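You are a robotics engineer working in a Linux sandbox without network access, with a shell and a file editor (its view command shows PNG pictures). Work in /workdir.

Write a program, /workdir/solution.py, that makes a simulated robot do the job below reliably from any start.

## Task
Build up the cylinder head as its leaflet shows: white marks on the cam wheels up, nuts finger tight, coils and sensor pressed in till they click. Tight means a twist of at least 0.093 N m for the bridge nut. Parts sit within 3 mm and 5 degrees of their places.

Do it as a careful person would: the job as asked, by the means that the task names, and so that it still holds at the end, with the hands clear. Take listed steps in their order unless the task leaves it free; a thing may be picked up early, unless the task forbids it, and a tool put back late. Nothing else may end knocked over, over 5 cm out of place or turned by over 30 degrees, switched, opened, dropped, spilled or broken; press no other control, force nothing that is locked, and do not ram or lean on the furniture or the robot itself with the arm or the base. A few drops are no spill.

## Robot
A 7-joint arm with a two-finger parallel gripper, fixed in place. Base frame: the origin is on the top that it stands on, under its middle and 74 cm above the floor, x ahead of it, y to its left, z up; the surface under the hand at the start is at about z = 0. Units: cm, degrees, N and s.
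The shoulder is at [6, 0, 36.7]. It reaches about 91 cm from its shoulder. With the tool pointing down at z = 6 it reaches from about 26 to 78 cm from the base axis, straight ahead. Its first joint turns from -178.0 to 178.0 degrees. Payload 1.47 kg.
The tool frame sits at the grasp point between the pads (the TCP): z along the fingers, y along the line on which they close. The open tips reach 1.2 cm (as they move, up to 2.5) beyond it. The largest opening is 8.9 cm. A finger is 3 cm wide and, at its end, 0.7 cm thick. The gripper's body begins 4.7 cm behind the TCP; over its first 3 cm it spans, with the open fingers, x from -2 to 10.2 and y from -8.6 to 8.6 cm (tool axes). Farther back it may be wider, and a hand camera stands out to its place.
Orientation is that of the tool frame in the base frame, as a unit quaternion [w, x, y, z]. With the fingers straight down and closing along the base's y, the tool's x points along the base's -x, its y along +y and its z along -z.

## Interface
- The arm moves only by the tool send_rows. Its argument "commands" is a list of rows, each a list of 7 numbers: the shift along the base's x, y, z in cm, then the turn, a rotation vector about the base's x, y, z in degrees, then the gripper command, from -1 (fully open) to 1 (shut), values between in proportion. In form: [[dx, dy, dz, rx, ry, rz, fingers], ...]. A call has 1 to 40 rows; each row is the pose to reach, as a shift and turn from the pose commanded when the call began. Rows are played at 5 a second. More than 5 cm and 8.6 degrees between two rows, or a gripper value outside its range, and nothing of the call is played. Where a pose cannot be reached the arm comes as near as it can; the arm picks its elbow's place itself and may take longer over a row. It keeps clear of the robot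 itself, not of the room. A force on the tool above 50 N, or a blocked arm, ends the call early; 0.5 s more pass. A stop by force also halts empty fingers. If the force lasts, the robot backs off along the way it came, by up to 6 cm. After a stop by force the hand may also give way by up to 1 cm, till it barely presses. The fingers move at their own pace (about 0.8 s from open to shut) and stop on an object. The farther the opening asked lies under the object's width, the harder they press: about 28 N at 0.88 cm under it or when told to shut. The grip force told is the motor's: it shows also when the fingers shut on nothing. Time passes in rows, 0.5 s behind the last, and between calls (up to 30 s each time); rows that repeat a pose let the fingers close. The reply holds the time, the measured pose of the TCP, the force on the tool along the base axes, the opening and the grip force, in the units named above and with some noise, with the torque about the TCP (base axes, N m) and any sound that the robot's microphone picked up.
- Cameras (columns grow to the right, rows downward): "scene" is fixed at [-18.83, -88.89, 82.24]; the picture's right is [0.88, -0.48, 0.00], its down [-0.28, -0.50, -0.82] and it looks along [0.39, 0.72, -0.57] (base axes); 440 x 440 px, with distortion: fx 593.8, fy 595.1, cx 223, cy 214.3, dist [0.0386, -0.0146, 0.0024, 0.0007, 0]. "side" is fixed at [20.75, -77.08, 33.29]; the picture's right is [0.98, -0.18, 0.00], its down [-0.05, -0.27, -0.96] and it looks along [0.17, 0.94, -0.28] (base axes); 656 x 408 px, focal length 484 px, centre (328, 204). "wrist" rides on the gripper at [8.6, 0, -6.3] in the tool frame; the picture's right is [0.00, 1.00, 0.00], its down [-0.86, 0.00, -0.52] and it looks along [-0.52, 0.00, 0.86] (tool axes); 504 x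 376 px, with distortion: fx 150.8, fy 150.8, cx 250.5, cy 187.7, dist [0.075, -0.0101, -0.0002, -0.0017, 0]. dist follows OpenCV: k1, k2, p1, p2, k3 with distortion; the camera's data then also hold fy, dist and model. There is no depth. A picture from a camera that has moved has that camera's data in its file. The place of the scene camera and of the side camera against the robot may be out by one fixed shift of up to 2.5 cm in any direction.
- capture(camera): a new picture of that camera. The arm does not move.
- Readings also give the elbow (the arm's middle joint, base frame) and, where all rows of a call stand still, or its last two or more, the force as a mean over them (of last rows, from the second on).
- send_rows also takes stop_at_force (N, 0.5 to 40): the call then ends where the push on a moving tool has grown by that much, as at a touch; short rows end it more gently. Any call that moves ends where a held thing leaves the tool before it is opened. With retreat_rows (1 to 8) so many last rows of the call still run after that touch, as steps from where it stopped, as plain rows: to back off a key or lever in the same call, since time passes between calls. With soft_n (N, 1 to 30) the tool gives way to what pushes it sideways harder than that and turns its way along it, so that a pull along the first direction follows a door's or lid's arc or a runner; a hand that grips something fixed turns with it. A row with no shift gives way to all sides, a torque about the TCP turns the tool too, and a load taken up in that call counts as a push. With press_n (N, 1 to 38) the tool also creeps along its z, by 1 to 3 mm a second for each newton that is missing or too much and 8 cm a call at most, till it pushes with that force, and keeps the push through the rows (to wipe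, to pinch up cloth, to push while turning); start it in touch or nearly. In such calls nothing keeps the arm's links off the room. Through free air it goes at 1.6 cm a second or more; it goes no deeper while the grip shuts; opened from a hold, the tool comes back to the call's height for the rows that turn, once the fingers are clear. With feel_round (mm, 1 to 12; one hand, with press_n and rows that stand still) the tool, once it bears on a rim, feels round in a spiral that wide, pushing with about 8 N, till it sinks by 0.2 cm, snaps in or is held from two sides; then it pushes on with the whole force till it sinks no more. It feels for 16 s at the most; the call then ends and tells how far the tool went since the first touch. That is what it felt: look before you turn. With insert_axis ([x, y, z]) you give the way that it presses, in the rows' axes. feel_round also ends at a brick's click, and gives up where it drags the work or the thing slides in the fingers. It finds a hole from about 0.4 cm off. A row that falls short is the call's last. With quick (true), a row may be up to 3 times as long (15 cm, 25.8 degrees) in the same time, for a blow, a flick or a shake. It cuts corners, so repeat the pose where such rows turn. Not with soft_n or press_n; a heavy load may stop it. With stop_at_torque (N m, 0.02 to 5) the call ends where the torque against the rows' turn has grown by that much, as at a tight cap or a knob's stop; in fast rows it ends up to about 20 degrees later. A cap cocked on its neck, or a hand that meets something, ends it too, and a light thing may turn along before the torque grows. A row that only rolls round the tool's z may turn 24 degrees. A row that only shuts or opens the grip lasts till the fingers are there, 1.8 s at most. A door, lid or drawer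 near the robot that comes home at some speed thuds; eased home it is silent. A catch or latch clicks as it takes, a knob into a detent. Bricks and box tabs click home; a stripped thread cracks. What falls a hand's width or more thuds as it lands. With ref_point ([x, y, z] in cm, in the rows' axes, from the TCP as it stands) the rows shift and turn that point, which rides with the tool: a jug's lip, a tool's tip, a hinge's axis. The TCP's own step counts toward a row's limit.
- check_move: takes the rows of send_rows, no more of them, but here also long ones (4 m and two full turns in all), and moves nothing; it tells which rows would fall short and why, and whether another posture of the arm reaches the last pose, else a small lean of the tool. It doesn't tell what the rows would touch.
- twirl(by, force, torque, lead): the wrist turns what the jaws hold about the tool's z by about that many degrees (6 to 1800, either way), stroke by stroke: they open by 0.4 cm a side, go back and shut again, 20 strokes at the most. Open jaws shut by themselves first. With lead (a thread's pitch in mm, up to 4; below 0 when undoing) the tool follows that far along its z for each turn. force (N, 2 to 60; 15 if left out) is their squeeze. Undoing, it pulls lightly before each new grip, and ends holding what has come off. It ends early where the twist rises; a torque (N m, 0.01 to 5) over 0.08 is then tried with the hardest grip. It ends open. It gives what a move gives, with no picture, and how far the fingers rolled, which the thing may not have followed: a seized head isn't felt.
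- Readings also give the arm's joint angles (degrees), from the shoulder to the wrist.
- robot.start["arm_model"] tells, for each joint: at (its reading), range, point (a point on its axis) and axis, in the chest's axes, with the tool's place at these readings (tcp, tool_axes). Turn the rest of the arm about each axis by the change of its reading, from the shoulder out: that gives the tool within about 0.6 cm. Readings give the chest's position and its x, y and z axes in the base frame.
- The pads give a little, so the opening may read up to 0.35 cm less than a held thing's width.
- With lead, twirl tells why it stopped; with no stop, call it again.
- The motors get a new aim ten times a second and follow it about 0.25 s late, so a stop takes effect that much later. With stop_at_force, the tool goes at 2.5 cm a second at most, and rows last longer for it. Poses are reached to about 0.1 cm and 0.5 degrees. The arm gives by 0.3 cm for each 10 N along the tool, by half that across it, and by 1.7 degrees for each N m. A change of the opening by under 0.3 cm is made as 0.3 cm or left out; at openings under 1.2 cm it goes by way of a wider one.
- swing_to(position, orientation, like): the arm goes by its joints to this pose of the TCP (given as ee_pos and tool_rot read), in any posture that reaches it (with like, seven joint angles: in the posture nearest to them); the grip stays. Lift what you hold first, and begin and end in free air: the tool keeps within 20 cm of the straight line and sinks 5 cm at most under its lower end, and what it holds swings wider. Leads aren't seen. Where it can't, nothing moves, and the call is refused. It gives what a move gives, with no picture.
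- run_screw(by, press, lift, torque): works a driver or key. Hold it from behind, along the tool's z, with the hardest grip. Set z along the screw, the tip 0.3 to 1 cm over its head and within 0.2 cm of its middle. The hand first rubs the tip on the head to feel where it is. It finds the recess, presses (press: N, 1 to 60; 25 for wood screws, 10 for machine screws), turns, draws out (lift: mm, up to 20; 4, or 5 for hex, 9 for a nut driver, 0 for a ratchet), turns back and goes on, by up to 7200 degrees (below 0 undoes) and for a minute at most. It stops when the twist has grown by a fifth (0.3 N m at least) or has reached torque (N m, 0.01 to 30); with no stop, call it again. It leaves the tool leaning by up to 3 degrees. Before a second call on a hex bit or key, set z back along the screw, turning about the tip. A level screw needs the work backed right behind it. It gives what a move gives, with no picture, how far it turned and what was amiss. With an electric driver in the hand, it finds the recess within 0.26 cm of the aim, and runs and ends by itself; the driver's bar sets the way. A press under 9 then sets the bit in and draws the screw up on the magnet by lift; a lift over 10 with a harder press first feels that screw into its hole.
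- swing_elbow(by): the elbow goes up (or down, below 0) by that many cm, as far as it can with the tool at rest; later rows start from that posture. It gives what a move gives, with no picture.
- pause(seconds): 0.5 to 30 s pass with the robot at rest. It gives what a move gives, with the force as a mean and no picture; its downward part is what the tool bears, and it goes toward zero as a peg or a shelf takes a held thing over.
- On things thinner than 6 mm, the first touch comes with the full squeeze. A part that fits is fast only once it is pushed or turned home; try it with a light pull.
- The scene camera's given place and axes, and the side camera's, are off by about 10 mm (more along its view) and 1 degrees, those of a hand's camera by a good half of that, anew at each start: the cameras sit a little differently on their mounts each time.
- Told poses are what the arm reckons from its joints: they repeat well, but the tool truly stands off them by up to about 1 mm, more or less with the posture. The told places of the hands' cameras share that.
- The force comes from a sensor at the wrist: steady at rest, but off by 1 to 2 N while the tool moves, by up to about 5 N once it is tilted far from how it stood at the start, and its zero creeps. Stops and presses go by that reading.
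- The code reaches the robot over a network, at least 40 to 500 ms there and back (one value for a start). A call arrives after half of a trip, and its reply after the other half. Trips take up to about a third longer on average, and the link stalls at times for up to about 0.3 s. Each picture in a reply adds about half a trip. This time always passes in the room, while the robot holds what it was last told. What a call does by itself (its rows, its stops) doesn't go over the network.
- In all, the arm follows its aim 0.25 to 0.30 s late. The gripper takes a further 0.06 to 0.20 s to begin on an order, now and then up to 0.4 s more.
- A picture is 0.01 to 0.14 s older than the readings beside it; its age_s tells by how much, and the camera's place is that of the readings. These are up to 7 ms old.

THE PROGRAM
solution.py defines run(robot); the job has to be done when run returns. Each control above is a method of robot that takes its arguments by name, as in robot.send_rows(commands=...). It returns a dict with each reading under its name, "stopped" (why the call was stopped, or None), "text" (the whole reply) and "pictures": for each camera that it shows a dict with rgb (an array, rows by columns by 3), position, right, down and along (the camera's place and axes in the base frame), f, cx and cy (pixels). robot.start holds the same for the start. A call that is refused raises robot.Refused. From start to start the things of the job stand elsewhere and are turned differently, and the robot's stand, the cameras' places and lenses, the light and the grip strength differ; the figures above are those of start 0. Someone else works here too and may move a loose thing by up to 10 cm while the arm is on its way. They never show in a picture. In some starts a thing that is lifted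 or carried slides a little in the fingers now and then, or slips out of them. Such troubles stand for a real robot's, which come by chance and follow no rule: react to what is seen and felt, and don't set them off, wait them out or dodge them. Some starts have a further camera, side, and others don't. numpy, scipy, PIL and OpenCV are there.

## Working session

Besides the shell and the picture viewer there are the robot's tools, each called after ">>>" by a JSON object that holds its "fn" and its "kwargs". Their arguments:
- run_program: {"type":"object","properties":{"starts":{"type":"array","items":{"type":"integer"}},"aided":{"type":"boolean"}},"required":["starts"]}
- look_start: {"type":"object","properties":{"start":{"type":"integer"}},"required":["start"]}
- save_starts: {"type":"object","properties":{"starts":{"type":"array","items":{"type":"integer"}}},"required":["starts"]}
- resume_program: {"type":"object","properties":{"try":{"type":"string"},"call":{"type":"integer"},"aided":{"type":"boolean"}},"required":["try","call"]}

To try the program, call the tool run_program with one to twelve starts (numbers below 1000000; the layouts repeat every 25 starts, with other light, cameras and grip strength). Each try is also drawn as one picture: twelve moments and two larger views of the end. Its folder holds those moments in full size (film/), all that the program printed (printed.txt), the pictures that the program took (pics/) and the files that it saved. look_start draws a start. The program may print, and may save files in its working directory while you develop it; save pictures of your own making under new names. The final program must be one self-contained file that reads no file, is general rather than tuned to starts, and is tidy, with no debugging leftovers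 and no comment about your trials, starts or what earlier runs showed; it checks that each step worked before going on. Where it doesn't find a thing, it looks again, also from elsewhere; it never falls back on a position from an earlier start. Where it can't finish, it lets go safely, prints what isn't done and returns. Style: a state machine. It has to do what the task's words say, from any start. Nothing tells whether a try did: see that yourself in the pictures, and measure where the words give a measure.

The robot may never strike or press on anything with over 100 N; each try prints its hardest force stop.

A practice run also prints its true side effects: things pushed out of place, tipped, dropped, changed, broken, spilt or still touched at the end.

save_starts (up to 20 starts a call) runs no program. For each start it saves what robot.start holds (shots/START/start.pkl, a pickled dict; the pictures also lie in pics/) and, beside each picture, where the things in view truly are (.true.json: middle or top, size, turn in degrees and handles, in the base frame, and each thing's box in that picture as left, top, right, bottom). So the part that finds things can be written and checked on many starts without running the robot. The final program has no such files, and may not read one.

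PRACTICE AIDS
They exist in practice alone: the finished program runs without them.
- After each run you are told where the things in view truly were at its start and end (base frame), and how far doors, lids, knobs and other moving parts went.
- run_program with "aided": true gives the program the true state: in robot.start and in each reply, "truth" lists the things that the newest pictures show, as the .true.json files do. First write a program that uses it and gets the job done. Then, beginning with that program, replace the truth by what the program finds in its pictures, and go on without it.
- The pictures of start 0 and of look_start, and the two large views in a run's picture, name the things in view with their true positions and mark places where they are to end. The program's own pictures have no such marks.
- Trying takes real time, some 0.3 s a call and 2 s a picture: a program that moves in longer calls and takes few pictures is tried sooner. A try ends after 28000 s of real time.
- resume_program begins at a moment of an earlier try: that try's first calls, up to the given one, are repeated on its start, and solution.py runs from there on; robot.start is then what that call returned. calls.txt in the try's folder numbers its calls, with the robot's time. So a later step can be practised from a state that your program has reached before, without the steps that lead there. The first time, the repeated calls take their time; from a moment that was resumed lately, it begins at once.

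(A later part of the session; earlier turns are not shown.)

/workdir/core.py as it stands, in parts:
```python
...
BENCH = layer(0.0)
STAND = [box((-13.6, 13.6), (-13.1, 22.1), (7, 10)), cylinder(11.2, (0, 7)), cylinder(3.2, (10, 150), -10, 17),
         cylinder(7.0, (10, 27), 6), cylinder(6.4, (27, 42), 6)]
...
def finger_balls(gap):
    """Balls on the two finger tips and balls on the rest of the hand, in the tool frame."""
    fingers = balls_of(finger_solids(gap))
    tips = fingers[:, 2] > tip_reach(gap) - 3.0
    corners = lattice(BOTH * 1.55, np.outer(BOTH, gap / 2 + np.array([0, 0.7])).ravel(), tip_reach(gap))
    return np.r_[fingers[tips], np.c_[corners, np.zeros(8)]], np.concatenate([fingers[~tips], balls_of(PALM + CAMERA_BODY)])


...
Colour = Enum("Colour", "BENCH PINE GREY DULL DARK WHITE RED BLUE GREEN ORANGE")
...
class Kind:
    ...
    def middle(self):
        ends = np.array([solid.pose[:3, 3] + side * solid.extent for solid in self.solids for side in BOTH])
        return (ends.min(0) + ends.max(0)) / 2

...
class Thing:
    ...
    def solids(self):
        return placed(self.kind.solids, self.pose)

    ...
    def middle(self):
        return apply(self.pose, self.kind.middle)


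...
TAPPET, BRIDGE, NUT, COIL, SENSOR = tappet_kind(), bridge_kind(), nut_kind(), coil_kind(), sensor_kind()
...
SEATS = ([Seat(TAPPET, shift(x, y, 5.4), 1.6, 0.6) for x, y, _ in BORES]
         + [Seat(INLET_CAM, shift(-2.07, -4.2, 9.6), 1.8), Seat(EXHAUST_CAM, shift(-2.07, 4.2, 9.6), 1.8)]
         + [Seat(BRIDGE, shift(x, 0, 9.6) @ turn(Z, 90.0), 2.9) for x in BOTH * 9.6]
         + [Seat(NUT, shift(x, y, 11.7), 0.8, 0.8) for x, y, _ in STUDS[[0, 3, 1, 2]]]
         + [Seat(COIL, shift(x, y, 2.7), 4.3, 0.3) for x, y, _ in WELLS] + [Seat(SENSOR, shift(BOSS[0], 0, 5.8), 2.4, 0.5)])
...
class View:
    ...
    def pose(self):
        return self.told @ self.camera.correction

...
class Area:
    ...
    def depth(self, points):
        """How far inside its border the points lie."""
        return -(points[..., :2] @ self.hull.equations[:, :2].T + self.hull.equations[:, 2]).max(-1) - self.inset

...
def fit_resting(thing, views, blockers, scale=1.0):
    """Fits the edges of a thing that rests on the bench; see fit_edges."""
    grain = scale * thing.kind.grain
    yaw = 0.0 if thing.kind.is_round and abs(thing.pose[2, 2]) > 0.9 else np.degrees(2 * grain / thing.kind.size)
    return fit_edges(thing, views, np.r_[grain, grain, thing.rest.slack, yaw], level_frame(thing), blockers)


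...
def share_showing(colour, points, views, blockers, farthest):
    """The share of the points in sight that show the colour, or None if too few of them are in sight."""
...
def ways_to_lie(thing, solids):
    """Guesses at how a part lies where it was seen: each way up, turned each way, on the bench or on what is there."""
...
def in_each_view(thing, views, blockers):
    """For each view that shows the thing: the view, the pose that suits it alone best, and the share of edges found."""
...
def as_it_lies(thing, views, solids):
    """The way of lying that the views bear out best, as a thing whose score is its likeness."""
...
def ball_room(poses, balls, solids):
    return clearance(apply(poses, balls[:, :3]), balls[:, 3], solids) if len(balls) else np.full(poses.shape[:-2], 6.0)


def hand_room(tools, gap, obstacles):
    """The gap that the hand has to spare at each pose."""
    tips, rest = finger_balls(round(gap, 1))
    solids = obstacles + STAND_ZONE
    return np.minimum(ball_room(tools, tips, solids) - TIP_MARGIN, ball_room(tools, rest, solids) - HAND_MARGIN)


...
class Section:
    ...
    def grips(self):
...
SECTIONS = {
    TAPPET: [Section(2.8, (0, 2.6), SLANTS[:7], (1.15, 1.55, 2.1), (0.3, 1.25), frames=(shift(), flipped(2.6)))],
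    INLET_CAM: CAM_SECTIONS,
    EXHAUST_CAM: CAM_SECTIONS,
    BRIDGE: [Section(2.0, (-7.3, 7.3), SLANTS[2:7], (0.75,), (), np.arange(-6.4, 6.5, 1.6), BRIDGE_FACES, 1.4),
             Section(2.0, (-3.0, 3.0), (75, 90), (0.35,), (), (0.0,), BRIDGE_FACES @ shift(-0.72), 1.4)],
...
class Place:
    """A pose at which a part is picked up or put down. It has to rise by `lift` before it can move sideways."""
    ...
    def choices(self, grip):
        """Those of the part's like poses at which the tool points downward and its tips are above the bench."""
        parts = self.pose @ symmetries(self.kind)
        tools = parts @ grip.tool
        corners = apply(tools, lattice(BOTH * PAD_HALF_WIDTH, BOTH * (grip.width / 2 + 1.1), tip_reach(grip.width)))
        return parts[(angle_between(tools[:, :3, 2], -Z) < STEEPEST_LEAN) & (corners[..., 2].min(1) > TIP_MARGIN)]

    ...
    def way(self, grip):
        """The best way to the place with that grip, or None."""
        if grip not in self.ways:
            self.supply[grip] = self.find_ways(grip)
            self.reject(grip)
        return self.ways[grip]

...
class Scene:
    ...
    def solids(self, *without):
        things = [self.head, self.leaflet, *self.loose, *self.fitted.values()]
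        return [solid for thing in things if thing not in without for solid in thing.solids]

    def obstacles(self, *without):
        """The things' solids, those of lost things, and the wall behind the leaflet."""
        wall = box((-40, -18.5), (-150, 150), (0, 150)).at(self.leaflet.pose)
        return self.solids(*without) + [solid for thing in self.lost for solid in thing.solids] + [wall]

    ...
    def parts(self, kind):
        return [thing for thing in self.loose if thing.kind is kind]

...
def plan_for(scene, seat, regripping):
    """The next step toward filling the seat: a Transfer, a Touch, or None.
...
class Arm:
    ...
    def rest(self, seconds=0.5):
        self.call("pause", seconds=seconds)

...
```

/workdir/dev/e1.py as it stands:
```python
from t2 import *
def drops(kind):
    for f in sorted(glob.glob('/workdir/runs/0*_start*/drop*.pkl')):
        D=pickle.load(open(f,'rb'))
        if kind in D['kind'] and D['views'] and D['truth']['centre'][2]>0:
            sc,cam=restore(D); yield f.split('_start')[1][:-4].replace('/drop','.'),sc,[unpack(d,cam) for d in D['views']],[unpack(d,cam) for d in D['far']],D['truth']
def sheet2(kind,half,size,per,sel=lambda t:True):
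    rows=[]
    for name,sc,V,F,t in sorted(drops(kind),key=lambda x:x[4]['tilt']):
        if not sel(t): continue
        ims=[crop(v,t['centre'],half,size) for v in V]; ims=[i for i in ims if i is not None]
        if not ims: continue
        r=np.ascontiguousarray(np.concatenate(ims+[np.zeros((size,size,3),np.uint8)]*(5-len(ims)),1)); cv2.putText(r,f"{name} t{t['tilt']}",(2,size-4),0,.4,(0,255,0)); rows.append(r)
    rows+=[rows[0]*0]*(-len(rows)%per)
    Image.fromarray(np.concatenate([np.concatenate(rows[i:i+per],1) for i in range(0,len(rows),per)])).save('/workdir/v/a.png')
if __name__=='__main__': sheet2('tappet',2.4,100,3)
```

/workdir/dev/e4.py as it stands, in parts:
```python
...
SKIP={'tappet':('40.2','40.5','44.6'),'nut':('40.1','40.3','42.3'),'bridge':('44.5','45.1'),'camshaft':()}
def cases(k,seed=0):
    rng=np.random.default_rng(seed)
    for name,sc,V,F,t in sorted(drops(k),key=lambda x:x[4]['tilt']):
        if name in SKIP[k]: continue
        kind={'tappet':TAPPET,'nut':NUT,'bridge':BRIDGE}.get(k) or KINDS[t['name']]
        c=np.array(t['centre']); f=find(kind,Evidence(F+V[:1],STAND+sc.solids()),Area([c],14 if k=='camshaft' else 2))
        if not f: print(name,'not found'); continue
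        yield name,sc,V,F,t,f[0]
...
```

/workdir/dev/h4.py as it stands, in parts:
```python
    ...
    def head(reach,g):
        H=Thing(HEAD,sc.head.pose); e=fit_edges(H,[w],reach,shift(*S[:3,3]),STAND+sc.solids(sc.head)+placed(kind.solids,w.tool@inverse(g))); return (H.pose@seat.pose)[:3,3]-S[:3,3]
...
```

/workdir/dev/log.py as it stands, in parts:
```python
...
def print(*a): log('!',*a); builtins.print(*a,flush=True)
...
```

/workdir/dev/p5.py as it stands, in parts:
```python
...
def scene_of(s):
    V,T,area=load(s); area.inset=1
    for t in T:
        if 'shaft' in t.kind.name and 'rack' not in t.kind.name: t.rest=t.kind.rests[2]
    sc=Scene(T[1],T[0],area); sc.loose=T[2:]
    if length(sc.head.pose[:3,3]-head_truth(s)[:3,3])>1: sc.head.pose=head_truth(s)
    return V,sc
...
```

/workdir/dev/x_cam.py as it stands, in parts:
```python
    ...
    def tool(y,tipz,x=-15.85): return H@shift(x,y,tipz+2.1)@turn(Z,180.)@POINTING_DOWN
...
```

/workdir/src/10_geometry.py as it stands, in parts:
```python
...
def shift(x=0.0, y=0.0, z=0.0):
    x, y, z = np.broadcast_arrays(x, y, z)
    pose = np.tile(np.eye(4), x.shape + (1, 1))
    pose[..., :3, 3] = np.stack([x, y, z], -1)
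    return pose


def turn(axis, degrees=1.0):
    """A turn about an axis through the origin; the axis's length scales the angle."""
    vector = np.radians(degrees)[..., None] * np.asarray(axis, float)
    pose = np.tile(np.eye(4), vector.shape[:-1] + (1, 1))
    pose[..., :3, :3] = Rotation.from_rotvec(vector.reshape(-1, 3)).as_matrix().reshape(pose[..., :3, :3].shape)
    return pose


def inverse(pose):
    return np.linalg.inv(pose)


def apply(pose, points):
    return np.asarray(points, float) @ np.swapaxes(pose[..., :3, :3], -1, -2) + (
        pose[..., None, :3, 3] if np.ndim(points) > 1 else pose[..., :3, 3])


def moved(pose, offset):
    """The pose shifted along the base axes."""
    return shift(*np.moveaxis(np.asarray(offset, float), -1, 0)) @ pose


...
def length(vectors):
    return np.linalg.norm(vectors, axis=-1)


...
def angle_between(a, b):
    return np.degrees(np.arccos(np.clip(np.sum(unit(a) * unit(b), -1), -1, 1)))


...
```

```bash
cd /workdir/dev; export OMP_NUM_THREADS=1; cat > e6.py <<'E'
from e4 import *
SKIP['camshaft']=('40.4',)
for k in sys.argv[1:]:
  out=[]
  for name,sc,V,F,t,th in cases(k):
    t0=time.time(); g1=as_it_lies(th,V[:1],sc.solids()); g=as_it_lies(g1,V,sc.solids()); tilt=lambda g:round(angle_between(g.pose[:3,2],Z))
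    out.append(f"{t['tilt']}:{tilt(g1)}/{g1.score:.2f},{tilt(g)}/{g.score:.2f},{length(g.middle-t['centre']):.1f}")
  print(k,' '.join(out),f'{time.time()-t0:.1f}s')
E
python3 e6.py tappet camshaft & python3 e6.py nut bridge; wait
cat > p6.py <<'E'
from p5 import *
lean=lambda T:angle_between(T[:3,2],-Z)
def chain(sc,seat,t):
    out=[]; re=False
    for k in range(7):
        t1=time.process_time(); p=plan_for(sc,seat,re); dt=time.process_time()-t1; dt=f' {dt:.0f}s' if dt>3 else ''
        if p is None: return out+['NONE'+dt]
        t=p.thing
        if isinstance(p,Touch): out.append(f"DRAG{dt}"); t.pose=moved(t.pose,p.offset); continue
        a,b=p.start.way(p.grip),p.end.way(p.grip)
        out.append((f"{t.kind.name[:3]}>t{angle_between(p.stage.pose[:3,2],Z):.0f}h{p.stage.height}" if p.stage else 'seat')+f" {p.cost:.1f} l{lean(a.tool):.0f}>{lean(b.tool):.0f}{dt}")
        if not p.stage: return out
        t.pose=p.end.pose@inverse(p.stage.pose)@p.stage.rest.pose; t.rest=p.stage.rest; re=True
    return out+['LOOP']
if __name__=='__main__':
  rng=np.random.default_rng(int(sys.argv[1]))
  for s in map(int,sys.argv[2:]):
    V,sc0=scene_of(s)
    for k,ups in ((7,(0,1)),(11,(0,1)),(15,(0,1)),(9,(int(rng.integers(11)),))):
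      for u in ups:
        V,sc=scene_of(s); seat=SEATS[k]; kind=seat.kind
        for q in SEATS[:k]:
            if sc.parts(q.kind): t=sc.parts(q.kind)[0]; sc.loose.remove(t); t.pose=sc.head.pose@q.pose; sc.fitted[q]=t
        if not sc.parts(kind): continue
        t=sc.parts(kind)[0]; m=t.middle
        for _ in range(300):
            t.rest=kind.upsets[u]; P=turn(Z,rng.uniform(0,360))@t.rest.pose; t.pose=moved(P,(m+rng.normal(size=3)*8-apply(P,kind.middle))*[1,1,0])
            if ball_room(t.pose,kind.balls,sc.obstacles(t)+STAND)>0.1 and sc.area.depth(t.middle)>3: break
        print(s,kind.name[:3],round(angle_between(t.pose[:3,2],Z)),f'r{length(t.middle[:2]-[6,0]):.0f}',' | '.join(chain(sc,seat,t)),flush=True)
E
python3 p6.py 0 0 3 4 > /tmp/a.txt 2>&1 & python3 p6.py 1 6 7 8 > /tmp/b.txt 2>&1; wait; cat /tmp/a.txt /tmp/b.txt
```

```text
nut 0:0/0.56,0/0.68,0.1 0:180/0.73,0/0.71,0.1 0:0/0.57,0/0.63,0.1 0:180/0.59,0/0.63,0.1 0:180/0.60,0/0.63,0.1 0:180/0.55,0/0.60,0.1 93:92/0.64,93/0.61,0.1 93:94/0.71,93/0.57,0.1 95:92/0.51,96/0.57,0.2 95:90/0.50,97/0.57,0.2 98:98/0.55,98/0.56,0.1 98:94/0.61,95/0.57,0.2 98:97/0.62,97/0.66,0.1 99:99/0.36,101/0.48,0.0 101:98/0.54,101/0.51,0.1 101:93/0.49,101/0.56,0.2 101:99/0.64,98/0.61,0.1 180:180/0.48,180/0.53,0.1 1.3s
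bridge 0:0/0.00,0/0.89,0.0 0:180/0.00,0/0.89,0.0 0:180/0.00,0/0.86,0.1 0:180/0.00,0/0.72,0.1 0:0/0.00,0/0.80,0.0 0:180/0.96,0/0.97,0.1 90:90/0.97,90/0.89,0.2 90:90/0.45,90/0.70,0.2 90:90/0.64,90/0.81,0.1 90:90/0.83,90/0.76,0.1 90:90/0.70,90/0.76,0.1 90:180/0.97,90/0.82,0.0 180:90/0.17,180/0.69,0.1 180:180/0.00,180/0.82,0.1 0.7s
tappet 0:1/0.94,1/0.80,0.1 0:0/0.93,0/0.77,0.0 0:0/0.90,0/0.74,0.1 0:0/0.89,0/0.68,0.2 0:0/0.93,0/0.80,0.1 0:0/0.93,0/0.81,0.0 90:90/0.54,90/0.57,0.1 90:90/0.55,90/0.52,0.1 90:90/0.58,90/0.64,0.1 90:90/0.55,90/0.57,0.0 90:90/0.59,90/0.54,0.1 90:90/0.51,90/0.57,0.1 90:90/0.56,90/0.70,0.1 90:90/0.72,90/0.64,0.1 90:90/0.62,90/0.62,0.1 180:180/0.50,180/0.64,0.0 180:171/0.63,179/0.71,0.1 180:180/0.49,180/0.63,0.1 180:180/0.75,180/0.73,0.1 180:180/0.55,180/0.58,0.1 1.3s
camshaft 70:173/0.67,176/0.52,0.4 3.3s
0 tap 90 r30 tap>t0h0.5 7.3 l45>45 | seat 1.2 l0>0
0 tap 180 r24 tap>t90h0.0 6.4 l30>60 | tap>t0h0.0 4.9 l60>30 | seat 1.2 l0>0
0 bri 90 r33 bri>t35h0.4 4.7 l0>55 | seat 1.1 l0>0
0 bri 180 r48 bri>t125h0.4 6.3 l0>55 | bri>t35h0.4 4.7 l0>55 | seat 1.1 l0>0
0 nut 97 r48 DRAG | NONE
0 nut 180 r51 nut>t180h0.0 7.1 l15>15 | nut>t180h0.0 7.1 l0>0 | nut>t180h0.0 7.1 l0>0 | nut>t180h0.0 7.1 l0>0 | nut>t180h0.0 7.1 l0>0 | nut>t180h0.0 7.1 l0>0 | nut>t180h0.0 7.1 l0>0 | LOOP
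0 exh 60 r79 DRAG | exh>t5h1.0 6.1 l16>45 | seat 1.1 l5>0
3 tap 90 r55 tap>t90h0.0 6.3 l0>0 3s | tap>t0h0.0 4.8 l30>60 | seat 1.4 l0>0
3 tap 180 r67 tap>t90h0.0 6.3 l60>30 3s | tap>t0h0.0 4.8 l30>60 | seat 1.4 l0>0
3 bri 90 r46 bri>t35h0.4 4.6 l0>55 | seat 1.6 l0>0
3 bri 180 r56 bri>t125h0.4 6.2 l0>55 | bri>t35h0.4 4.7 l0>55 | seat 1.6 l0>0
3 nut 97 r34 NONE
3 nut 180 r35 nut>t180h0.0 7.1 l0>0 | nut>t180h0.0 7.1 l0>0 | nut>t180h0.0 7.1 l0>0 | nut>t180h0.0 7.1 l0>0 | nut>t180h0.0 7.1 l0>0 | nut>t180h0.0 7.1 l0>0 | nut>t180h0.0 7.1 l0>0 | LOOP
3 exh 120 r70 exh>t60h0.5 7.4 l4>60 | exh>t5h0.5 5.9 l5>60 | seat 0.9 l5>0
4 tap 90 r47 tap>t0h0.0 5.6 l30>60 | seat 1.2 l0>0
4 tap 180 r34 tap>t90h0.0 6.4 l60>30 4s | tap>t0h0.0 4.9 l30>60 | seat 1.2 l0>0
4 bri 90 r53 bri>t35h0.4 4.7 l0>55 | seat 1.5 l0>0
4 bri 180 r39 bri>t125h0.4 6.2 l0>55 | bri>t35h0.4 4.7 l0>55 | seat 1.5 l0>0
4 nut 97 r32 NONE
4 nut 180 r29 nut>t180h0.0 7.1 l0>0 | nut>t180h0.0 7.1 l0>0 | nut>t180h0.0 7.1 l0>0 | nut>t180h0.0 7.1 l0>0 | nut>t180h0.0 7.1 l0>0 | nut>t180h0.0 7.1 l0>0 | nut>t180h0.0 7.1 l0>0 | LOOP
4 exh 60 r74 exh>t5h1.0 6.2 l16>45 | seat 0.9 l5>0
6 tap 90 r37 tap>t0h0.5 6.9 l15>75 | seat 1.3 l0>0
6 tap 180 r41 tap>t90h0.0 6.3 l30>60 3s | tap>t0h0.0 4.8 l60>30 | seat 1.3 l0>0
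6 bri 90 r65 bri>t35h0.4 5.2 l0>55 | seat 1.4 l15>15
6 bri 180 r48 bri>t125h0.4 6.2 l0>55 | bri>t35h0.4 5.2 l0>55 | seat 1.4 l15>15
6 nut 97 r21 DRAG | DRAG | NONE
6 nut 180 r27 nut>t180h0.0 7.1 l0>0 | nut>t180h0.0 7.1 l0>0 | nut>t180h0.0 7.1 l0>0 | nut>t180h0.0 7.1 l0>0 | nut>t180h0.0 7.1 l0>0 | nut>t180h0.0 7.1 l0>0 | nut>t180h0.0 7.1 l0>0 | LOOP
6 exh 176 r71 exh>t120h0.5 6.5 l18>45 4s | exh>t60h0.5 6.7 l14>50 3s | exh>t5h1.0 6.2 l16>45 | seat 0.9 l5>0
7 tap 90 r67 exh>t5h0.0 2.1 l3>5 | tap>t90h0.0 7.1 l0>0 5s | tap>t0h0.0 5.2 l30>60 | seat 1.3 l0>0
7 tap 180 r66 tap>t90h0.0 7.0 l30>60 | tap>t0h0.0 5.8 l30>60 | seat 1.3 l0>0
7 bri 90 r48 bri>t35h0.4 5.1 l0>55 | seat 1.6 l0>0
7 bri 180 r41 bri>t180h0.0 5.3 l0>0 | bri>t125h0.4 6.2 l0>55 | bri>t35h0.4 5.1 l0>55 | seat 1.6 l0>0
7 nut 97 r51 DRAG | NONE
7 nut 180 r47 nut>t180h0.0 7.1 l0>0 | nut>t180h0.0 7.1 l0>0 | nut>t180h0.0 7.1 l0>0 | nut>t180h0.0 7.1 l0>0 | nut>t180h0.0 7.1 l0>0 | nut>t180h0.0 7.1 l0>0 | nut>t180h0.0 7.1 l0>0 | LOOP
7 exh 176 r72 exh>t120h0.5 6.7 l5>60 | exh>t60h0.5 6.7 l14>50 5s | exh>t5h1.0 6.2 l16>45 | seat 1.0 l5>0
8 tap 90 r47 tap>t90h0.0 6.1 l15>15 3s | tap>t0h0.0 4.6 l60>30 | seat 1.2 l0>0
8 tap 180 r57 tap>t90h0.0 6.0 l60>30 3s | tap>t0h0.0 4.7 l30>60 | seat 1.2 l0>0
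8 bri 90 r51 bri>t35h0.4 5.2 l0>55 | seat 1.2 l0>0
8 bri 180 r49 bri>t125h0.4 6.2 l0>55 | bri>t35h0.4 5.2 l0>55 | seat 1.2 l0>0
8 nut 97 r36 DRAG | DRAG | NONE
8 nut 180 r27 nut>t180h0.0 7.1 l0>0 | nut>t180h0.0 7.1 l0>0 | nut>t180h0.0 7.1 l0>0 | nut>t180h0.0 7.1 l0>0 | nut>t180h0.0 7.1 l0>0 | nut>t180h0.0 7.1 l0>0 | nut>t180h0.0 7.1 l0>0 | LOOP
8 exh 120 r70 exh>t60h1.0 7.5 l5>60 | exh>t5h1.0 6.7 l16>45 | seat 0.9 l5>0
```

```bash
cd /workdir/dev; export OMP_NUM_THREADS=1; python3 - <<'E'
from p6 import *
S=SECTIONS[NUT][1]
for sec in (S,replace(S,slants=(25,30,35,40,45),reaches=(.5,.62,.7),floors=(-.9,-.75,-.6,-.45))):
  for g in list(sec.grips())[::2]:
    balls=np.concatenate(finger_balls(1.8)); lyi=Place(NUT,NUT.upsets[0].pose,[]).choices(g)
    ups=[len(Place(NUT,shift(z=h),[]).choices(g)) for h in (0,.5,1.,1.3)]
    print(round(angle_between(g.tool[:3,2],-Z)),g.tool[:3,3],f'cost {g.cost:.2f}',f'room {ball_room(g.tool,balls,NUT.solids):.2f}',len(lyi),ups,[np.round(hand_room(p@g.tool,2.2,[BENCH]),2) for p in lyi], [np.round(hand_room(p@g.tool@turn(Z,180.),2.2,[BENCH]),2) for p in lyi])
  print()
E
python3 - <<'E'
from e4 import *
SKIP['camshaft']=('40.4',)
for name,sc,V,F,t,th in cases('camshaft'):
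    B=STAND+sc.solids(); print(th.pose[:3],t['centre'])
    for g in ways_to_lie(th,sc.solids()):
        e=fit_resting(g,V,B) or 0; d=Thing(g.kind.detail,g.pose)
        if e>.2: print(round(angle_between(g.pose[:3,2],Z)*np.sign(g.pose[2,1])),f'{e:.2f}',np.array([x[2] for x in in_each_view(d,V,B)]),share_showing(Colour.GREY,apply(g.pose,d.kind.marks[0].points),V,B,60),g.pose[:3,3]-t['centre'],g.pose[2,0])
E
```

```text
30 [-1.98  0.    2.3 ] cost 1.53 room 0.22 0 [0, 0, 24, 24] [] []
35 [-2.09  0.    2.3 ] cost 2.03 room 0.22 0 [0, 0, 24, 24] [] []

25 [-1.97  0.    2.04] cost 1.50 room 0.14 1 [0, 0, 0, 24] [np.float64(-5.25)] [np.float64(-6.28)]
25 [-1.97  0.    2.19] cost 1.56 room 0.20 1 [0, 0, 24, 24] [np.float64(-5.26)] [np.float64(-6.26)]
25 [-1.97  0.    2.34] cost 1.71 room 0.21 1 [0, 0, 24, 24] [np.float64(-5.28)] [np.float64(-6.24)]
25 [-1.97  0.    2.49] cost 2.00 room 0.21 1 [0, 0, 24, 24] [np.float64(-5.29)] [np.float64(-6.22)]
25 [-1.85  0.    2.04] cost 1.06 room 0.11 1 [0, 0, 0, 24] [np.float64(-5.24)] [np.float64(-6.16)]
25 [-1.85  0.    2.19] cost 1.13 room 0.17 1 [0, 0, 24, 24] [np.float64(-5.23)] [np.float64(-6.14)]
25 [-1.85  0.    2.34] cost 1.28 room 0.21 0 [0, 0, 24, 24] [] []
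25 [-1.85  0.    2.49] cost 1.52 room 0.22 0 [0, 0, 24, 24] [] []
25 [-1.77  0.    2.04] cost 0.89 room 0.10 0 [0, 0, 0, 24] [] []
25 [-1.77  0.    2.19] cost 0.96 room 0.16 0 [0, 0, 24, 24] [] []
25 [-1.77  0.    2.34] cost 1.09 room 0.21 0 [0, 0, 24, 24] [] []
25 [-1.77  0.    2.49] cost 1.31 room 0.22 0 [0, 0, 24, 24] [] []
30 [-2.1   0.    2.05] cost 1.75 room 0.20 1 [0, 0, 0, 24] [np.float64(-5.27)] [np.float64(-6.73)]
30 [-2.1  0.   2.2] cost 1.89 room 0.21 1 [0, 0, 24, 24] [np.float64(-5.2)] [np.float64(-6.71)]
30 [-2.1   0.    2.35] cost 2.20 room 0.21 1 [0, 0, 24, 24] [np.float64(-5.22)] [np.float64(-6.69)]
30 [-1.98  0.    2.05] cost 1.24 room 0.18 1 [0, 0, 0, 24] [np.float64(-5.3)] [np.float64(-6.61)]
30 [-1.98  0.    2.2 ] cost 1.38 room 0.21 0 [0, 0, 24, 24] [] []
30 [-1.98  0.    2.35] cost 1.64 room 0.22 0 [0, 0, 24, 24] [] []
30 [-1.98  0.    2.5 ] cost 2.16 room 0.22 0 [0, 0, 24, 24] [] []
30 [-1.9   0.    2.05] cost 1.03 room 0.16 0 [0, 0, 0, 24] [] []
30 [-1.9  0.   2.2] cost 1.16 room 0.21 0 [0, 0, 24, 24] [] []
30 [-1.9   0.    2.35] cost 1.39 room 0.22 0 [0, 0, 24, 24] [] []
30 [-1.9  0.   2.5] cost 1.84 room 0.22 0 [0, 0, 24, 24] [] []
35 [-2.21  0.    2.05] cost 2.02 room 0.21 1 [0, 0, 0, 24] [np.float64(-5.2)] [np.float64(-7.07)]
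35 [-2.21  0.    2.2 ] cost 2.35 room 0.21 1 [0, 0, 24, 24] [np.float64(-5.18)] [np.float64(-7.05)]
35 [-2.09  0.    2.05] cost 1.44 room 0.22 0 [0, 0, 0, 24] [] []
35 [-2.09  0.    2.2 ] cost 1.71 room 0.22 0 [0, 0, 24, 24] [] []
35 [-2.09  0.    2.35] cost 2.27 room 0.22 0 [0, 0, 24, 24] [] []
35 [-2.01  0.    2.05] cost 1.20 room 0.21 0 [0, 0, 0, 24] [] []
35 [-2.01  0.    2.2 ] cost 1.43 room 0.22 0 [0, 0, 24, 24] [] []
35 [-2.01  0.    2.35] cost 1.89 room 0.22 0 [0, 0, 24, 24] [] []
40 [-2.31  0.    2.02] cost 2.41 room 0.21 1 [0, 0, 0, 24] [np.float64(-5.11)] [np.float64(-7.07)]
40 [-2.19  0.    2.02] cost 1.71 room 0.22 0 [0, 0, 0, 24] [] []
40 [-2.19  0.    2.17] cost 2.25 room 0.22 0 [0, 0, 24, 24] [] []
40 [-2.11  0.    2.02] cost 1.41 room 0.22 0 [0, 0, 0, 24] [] []
40 [-2.11  0.    2.17] cost 1.84 room 0.22 0 [0, 0, 24, 24] [] []
45 [-2.26  0.    1.98] cost 2.10 room 0.22 0 [0, 0, 0, 24] [] []
45 [-2.18  0.    1.98] cost 1.69 room 0.22 0 [0, 0, 0, 24] [] []
45 [-2.18  0.    2.13] cost 2.52 room 0.22 0 [0, 0, 24, 24] [] []

[[ 0.05 -1.    0.03  5.22]
 [ 1.    0.05  0.05 54.53]
 [-0.05  0.02  1.    2.39]] [5.1, 54.5, 2.3]
4 0.34 [0.44 0.24 0.62 0.28 0.47] 0.02535014005602241 [-0.01  0.07  0.14] -0.06822503291624328
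2 0.21 [0.48 0.16 0.29 0.34 0.48] 0.26986201888162675 [-0.24  0.16  1.33] 0.007641401805598389
-4 0.26 [0.48 0.23 0.28 0.27 0.45] 0.12829131652661066 [-0.05  0.15  1.01] 0.004399394981582834
5 0.23 [] None [-0.04  0.7   1.84] 0.0831968867203919
32 0.31 [0.51 0.22 0.35 0.16 0.55] 0.13427991886409738 [ 0.11 -0.06 -0.02] -0.07573146253724199
63 0.31 [0.39 0.19 0.47 0.14 0.31] 0.0049673202614379085 [0.07 0.09 0.02] -0.08930480420342618
73 0.21 [] None [0.11 0.79 0.21] -0.07391520983471499
94 0.34 [0.42 0.16 0.52 0.16 0.59] 0.0 [0.   0.06 0.12] -0.0690332695478171
124 0.34 [0.46 0.2  0.49 0.14 0.54] 0.1 [-0.01  0.07  0.13] -0.06904015874543988
150 0.31 [0.52 0.26 0.44 0.33 0.47] 0.1833986928104575 [0.03 0.07 0.09] -0.07668855536583176
175 0.35 [0.48 0.14 0.39 0.14 0.45] 0.4356862745098039 [0.08 0.09 0.05] -0.08627690649704811
-154 0.36 [0.4  0.14 0.5  0.15 0.41] 0.25281045751633985 [0.08 0.1  0.06] -0.08607386959613895
-120 0.37 [0.43 0.19 0.44 0.13 0.53] 0.13477124183006536 [0.08 0.1  0.06] -0.08566778835012431
-88 0.38 [0.48 0.13 0.46 0.14 0.41] 0.3473202614379085 [0.08 0.09 0.05] -0.08621618336106796
-57 0.37 [0.54 0.23 0.44 0.17 0.53] 0.15372549019607842 [0.02 0.08 0.13] -0.06942590666688143
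-32 0.33 [0.43 0.19 0.41 0.13 0.5 ] 0.03434753211629479 [0.08 0.1  0.07] -0.08272835879451874
```

```bash
cd /workdir; ls; wc -l src/*.py; cat build.sh; ls dev; ls runs | tail -5; free -m
```

```text
__pycache__
build.sh
core.py
dev
pics
runs
shots
solution.py
src
start0
v
    20 src/00_head.py
   216 src/10_geometry.py
   136 src/20_robot.py
   255 src/30_things.py
   125 src/40_view.py
   117 src/50_fit.py
   190 src/55_search.py
    81 src/57_examine.py
   145 src/60_paths.py
   259 src/62_grips.py
    65 src/63_scene.py
   208 src/64_plans.py
    58 src/65_viewpoints.py
   130 src/70_arm.py
   557 src/80_job.py
  2562 total
#!/bin/bash
# build.sh [extra dev file]  -> solution.py
cd /workdir; cat src/*.py > core.py; cat core.py $@ > solution.py; python3 -m py_compile solution.py && wc -l solution.py
ba.py
c1.py
c2.py
c3.py
c4.py
c5.py
corr0.npy
corr0b.npy
d1.py
d2.py
d2all.sh
d3.py
d4.py
d5.py
e1.py
e2.py
e3.py
e4.py
e5.py
e6.py
f1.py
f2.py
f3.py
f4.py
f5.py
f6.py
geo.py
h1.py
h2.py
h3.py
h4.py
h5.py
head0.npy
inv0.pkl
inv1.pkl
inv10.pkl
inv11.pkl
inv12.pkl
inv13.pkl
inv14.pkl
inv15.pkl
inv16.pkl
inv17.pkl
inv18.pkl
inv19.pkl
inv2.pkl
inv20.pkl
inv21.pkl
inv22.pkl
inv23.pkl
inv24.pkl
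inv26.pkl
inv27.pkl
inv3.pkl
inv32.pkl
inv37.pkl
inv4.pkl
inv5.pkl
inv6.pkl
inv7.pkl
inv8.pkl
inv9.pkl
log.py
m1.py
m2.py
m3.py
m4.py
mos.py
p1.py
p2.py
p3.py
p4.py
p5.py
p6.py
s1.py
t1.py
t2.py
t3.py
vis.py
w1.py
w2.py
w3.py
x0.npy
x_cam.py
x_drop.py
x_swing.py
xlib.py
ylib.py
019_start48
019_start49
020_start0
021_start0
022_start0
               total        used        free      shared  buff/cache   available
Mem:            3984         377        3229          13         615        3607
Swap:              0           0           0
```

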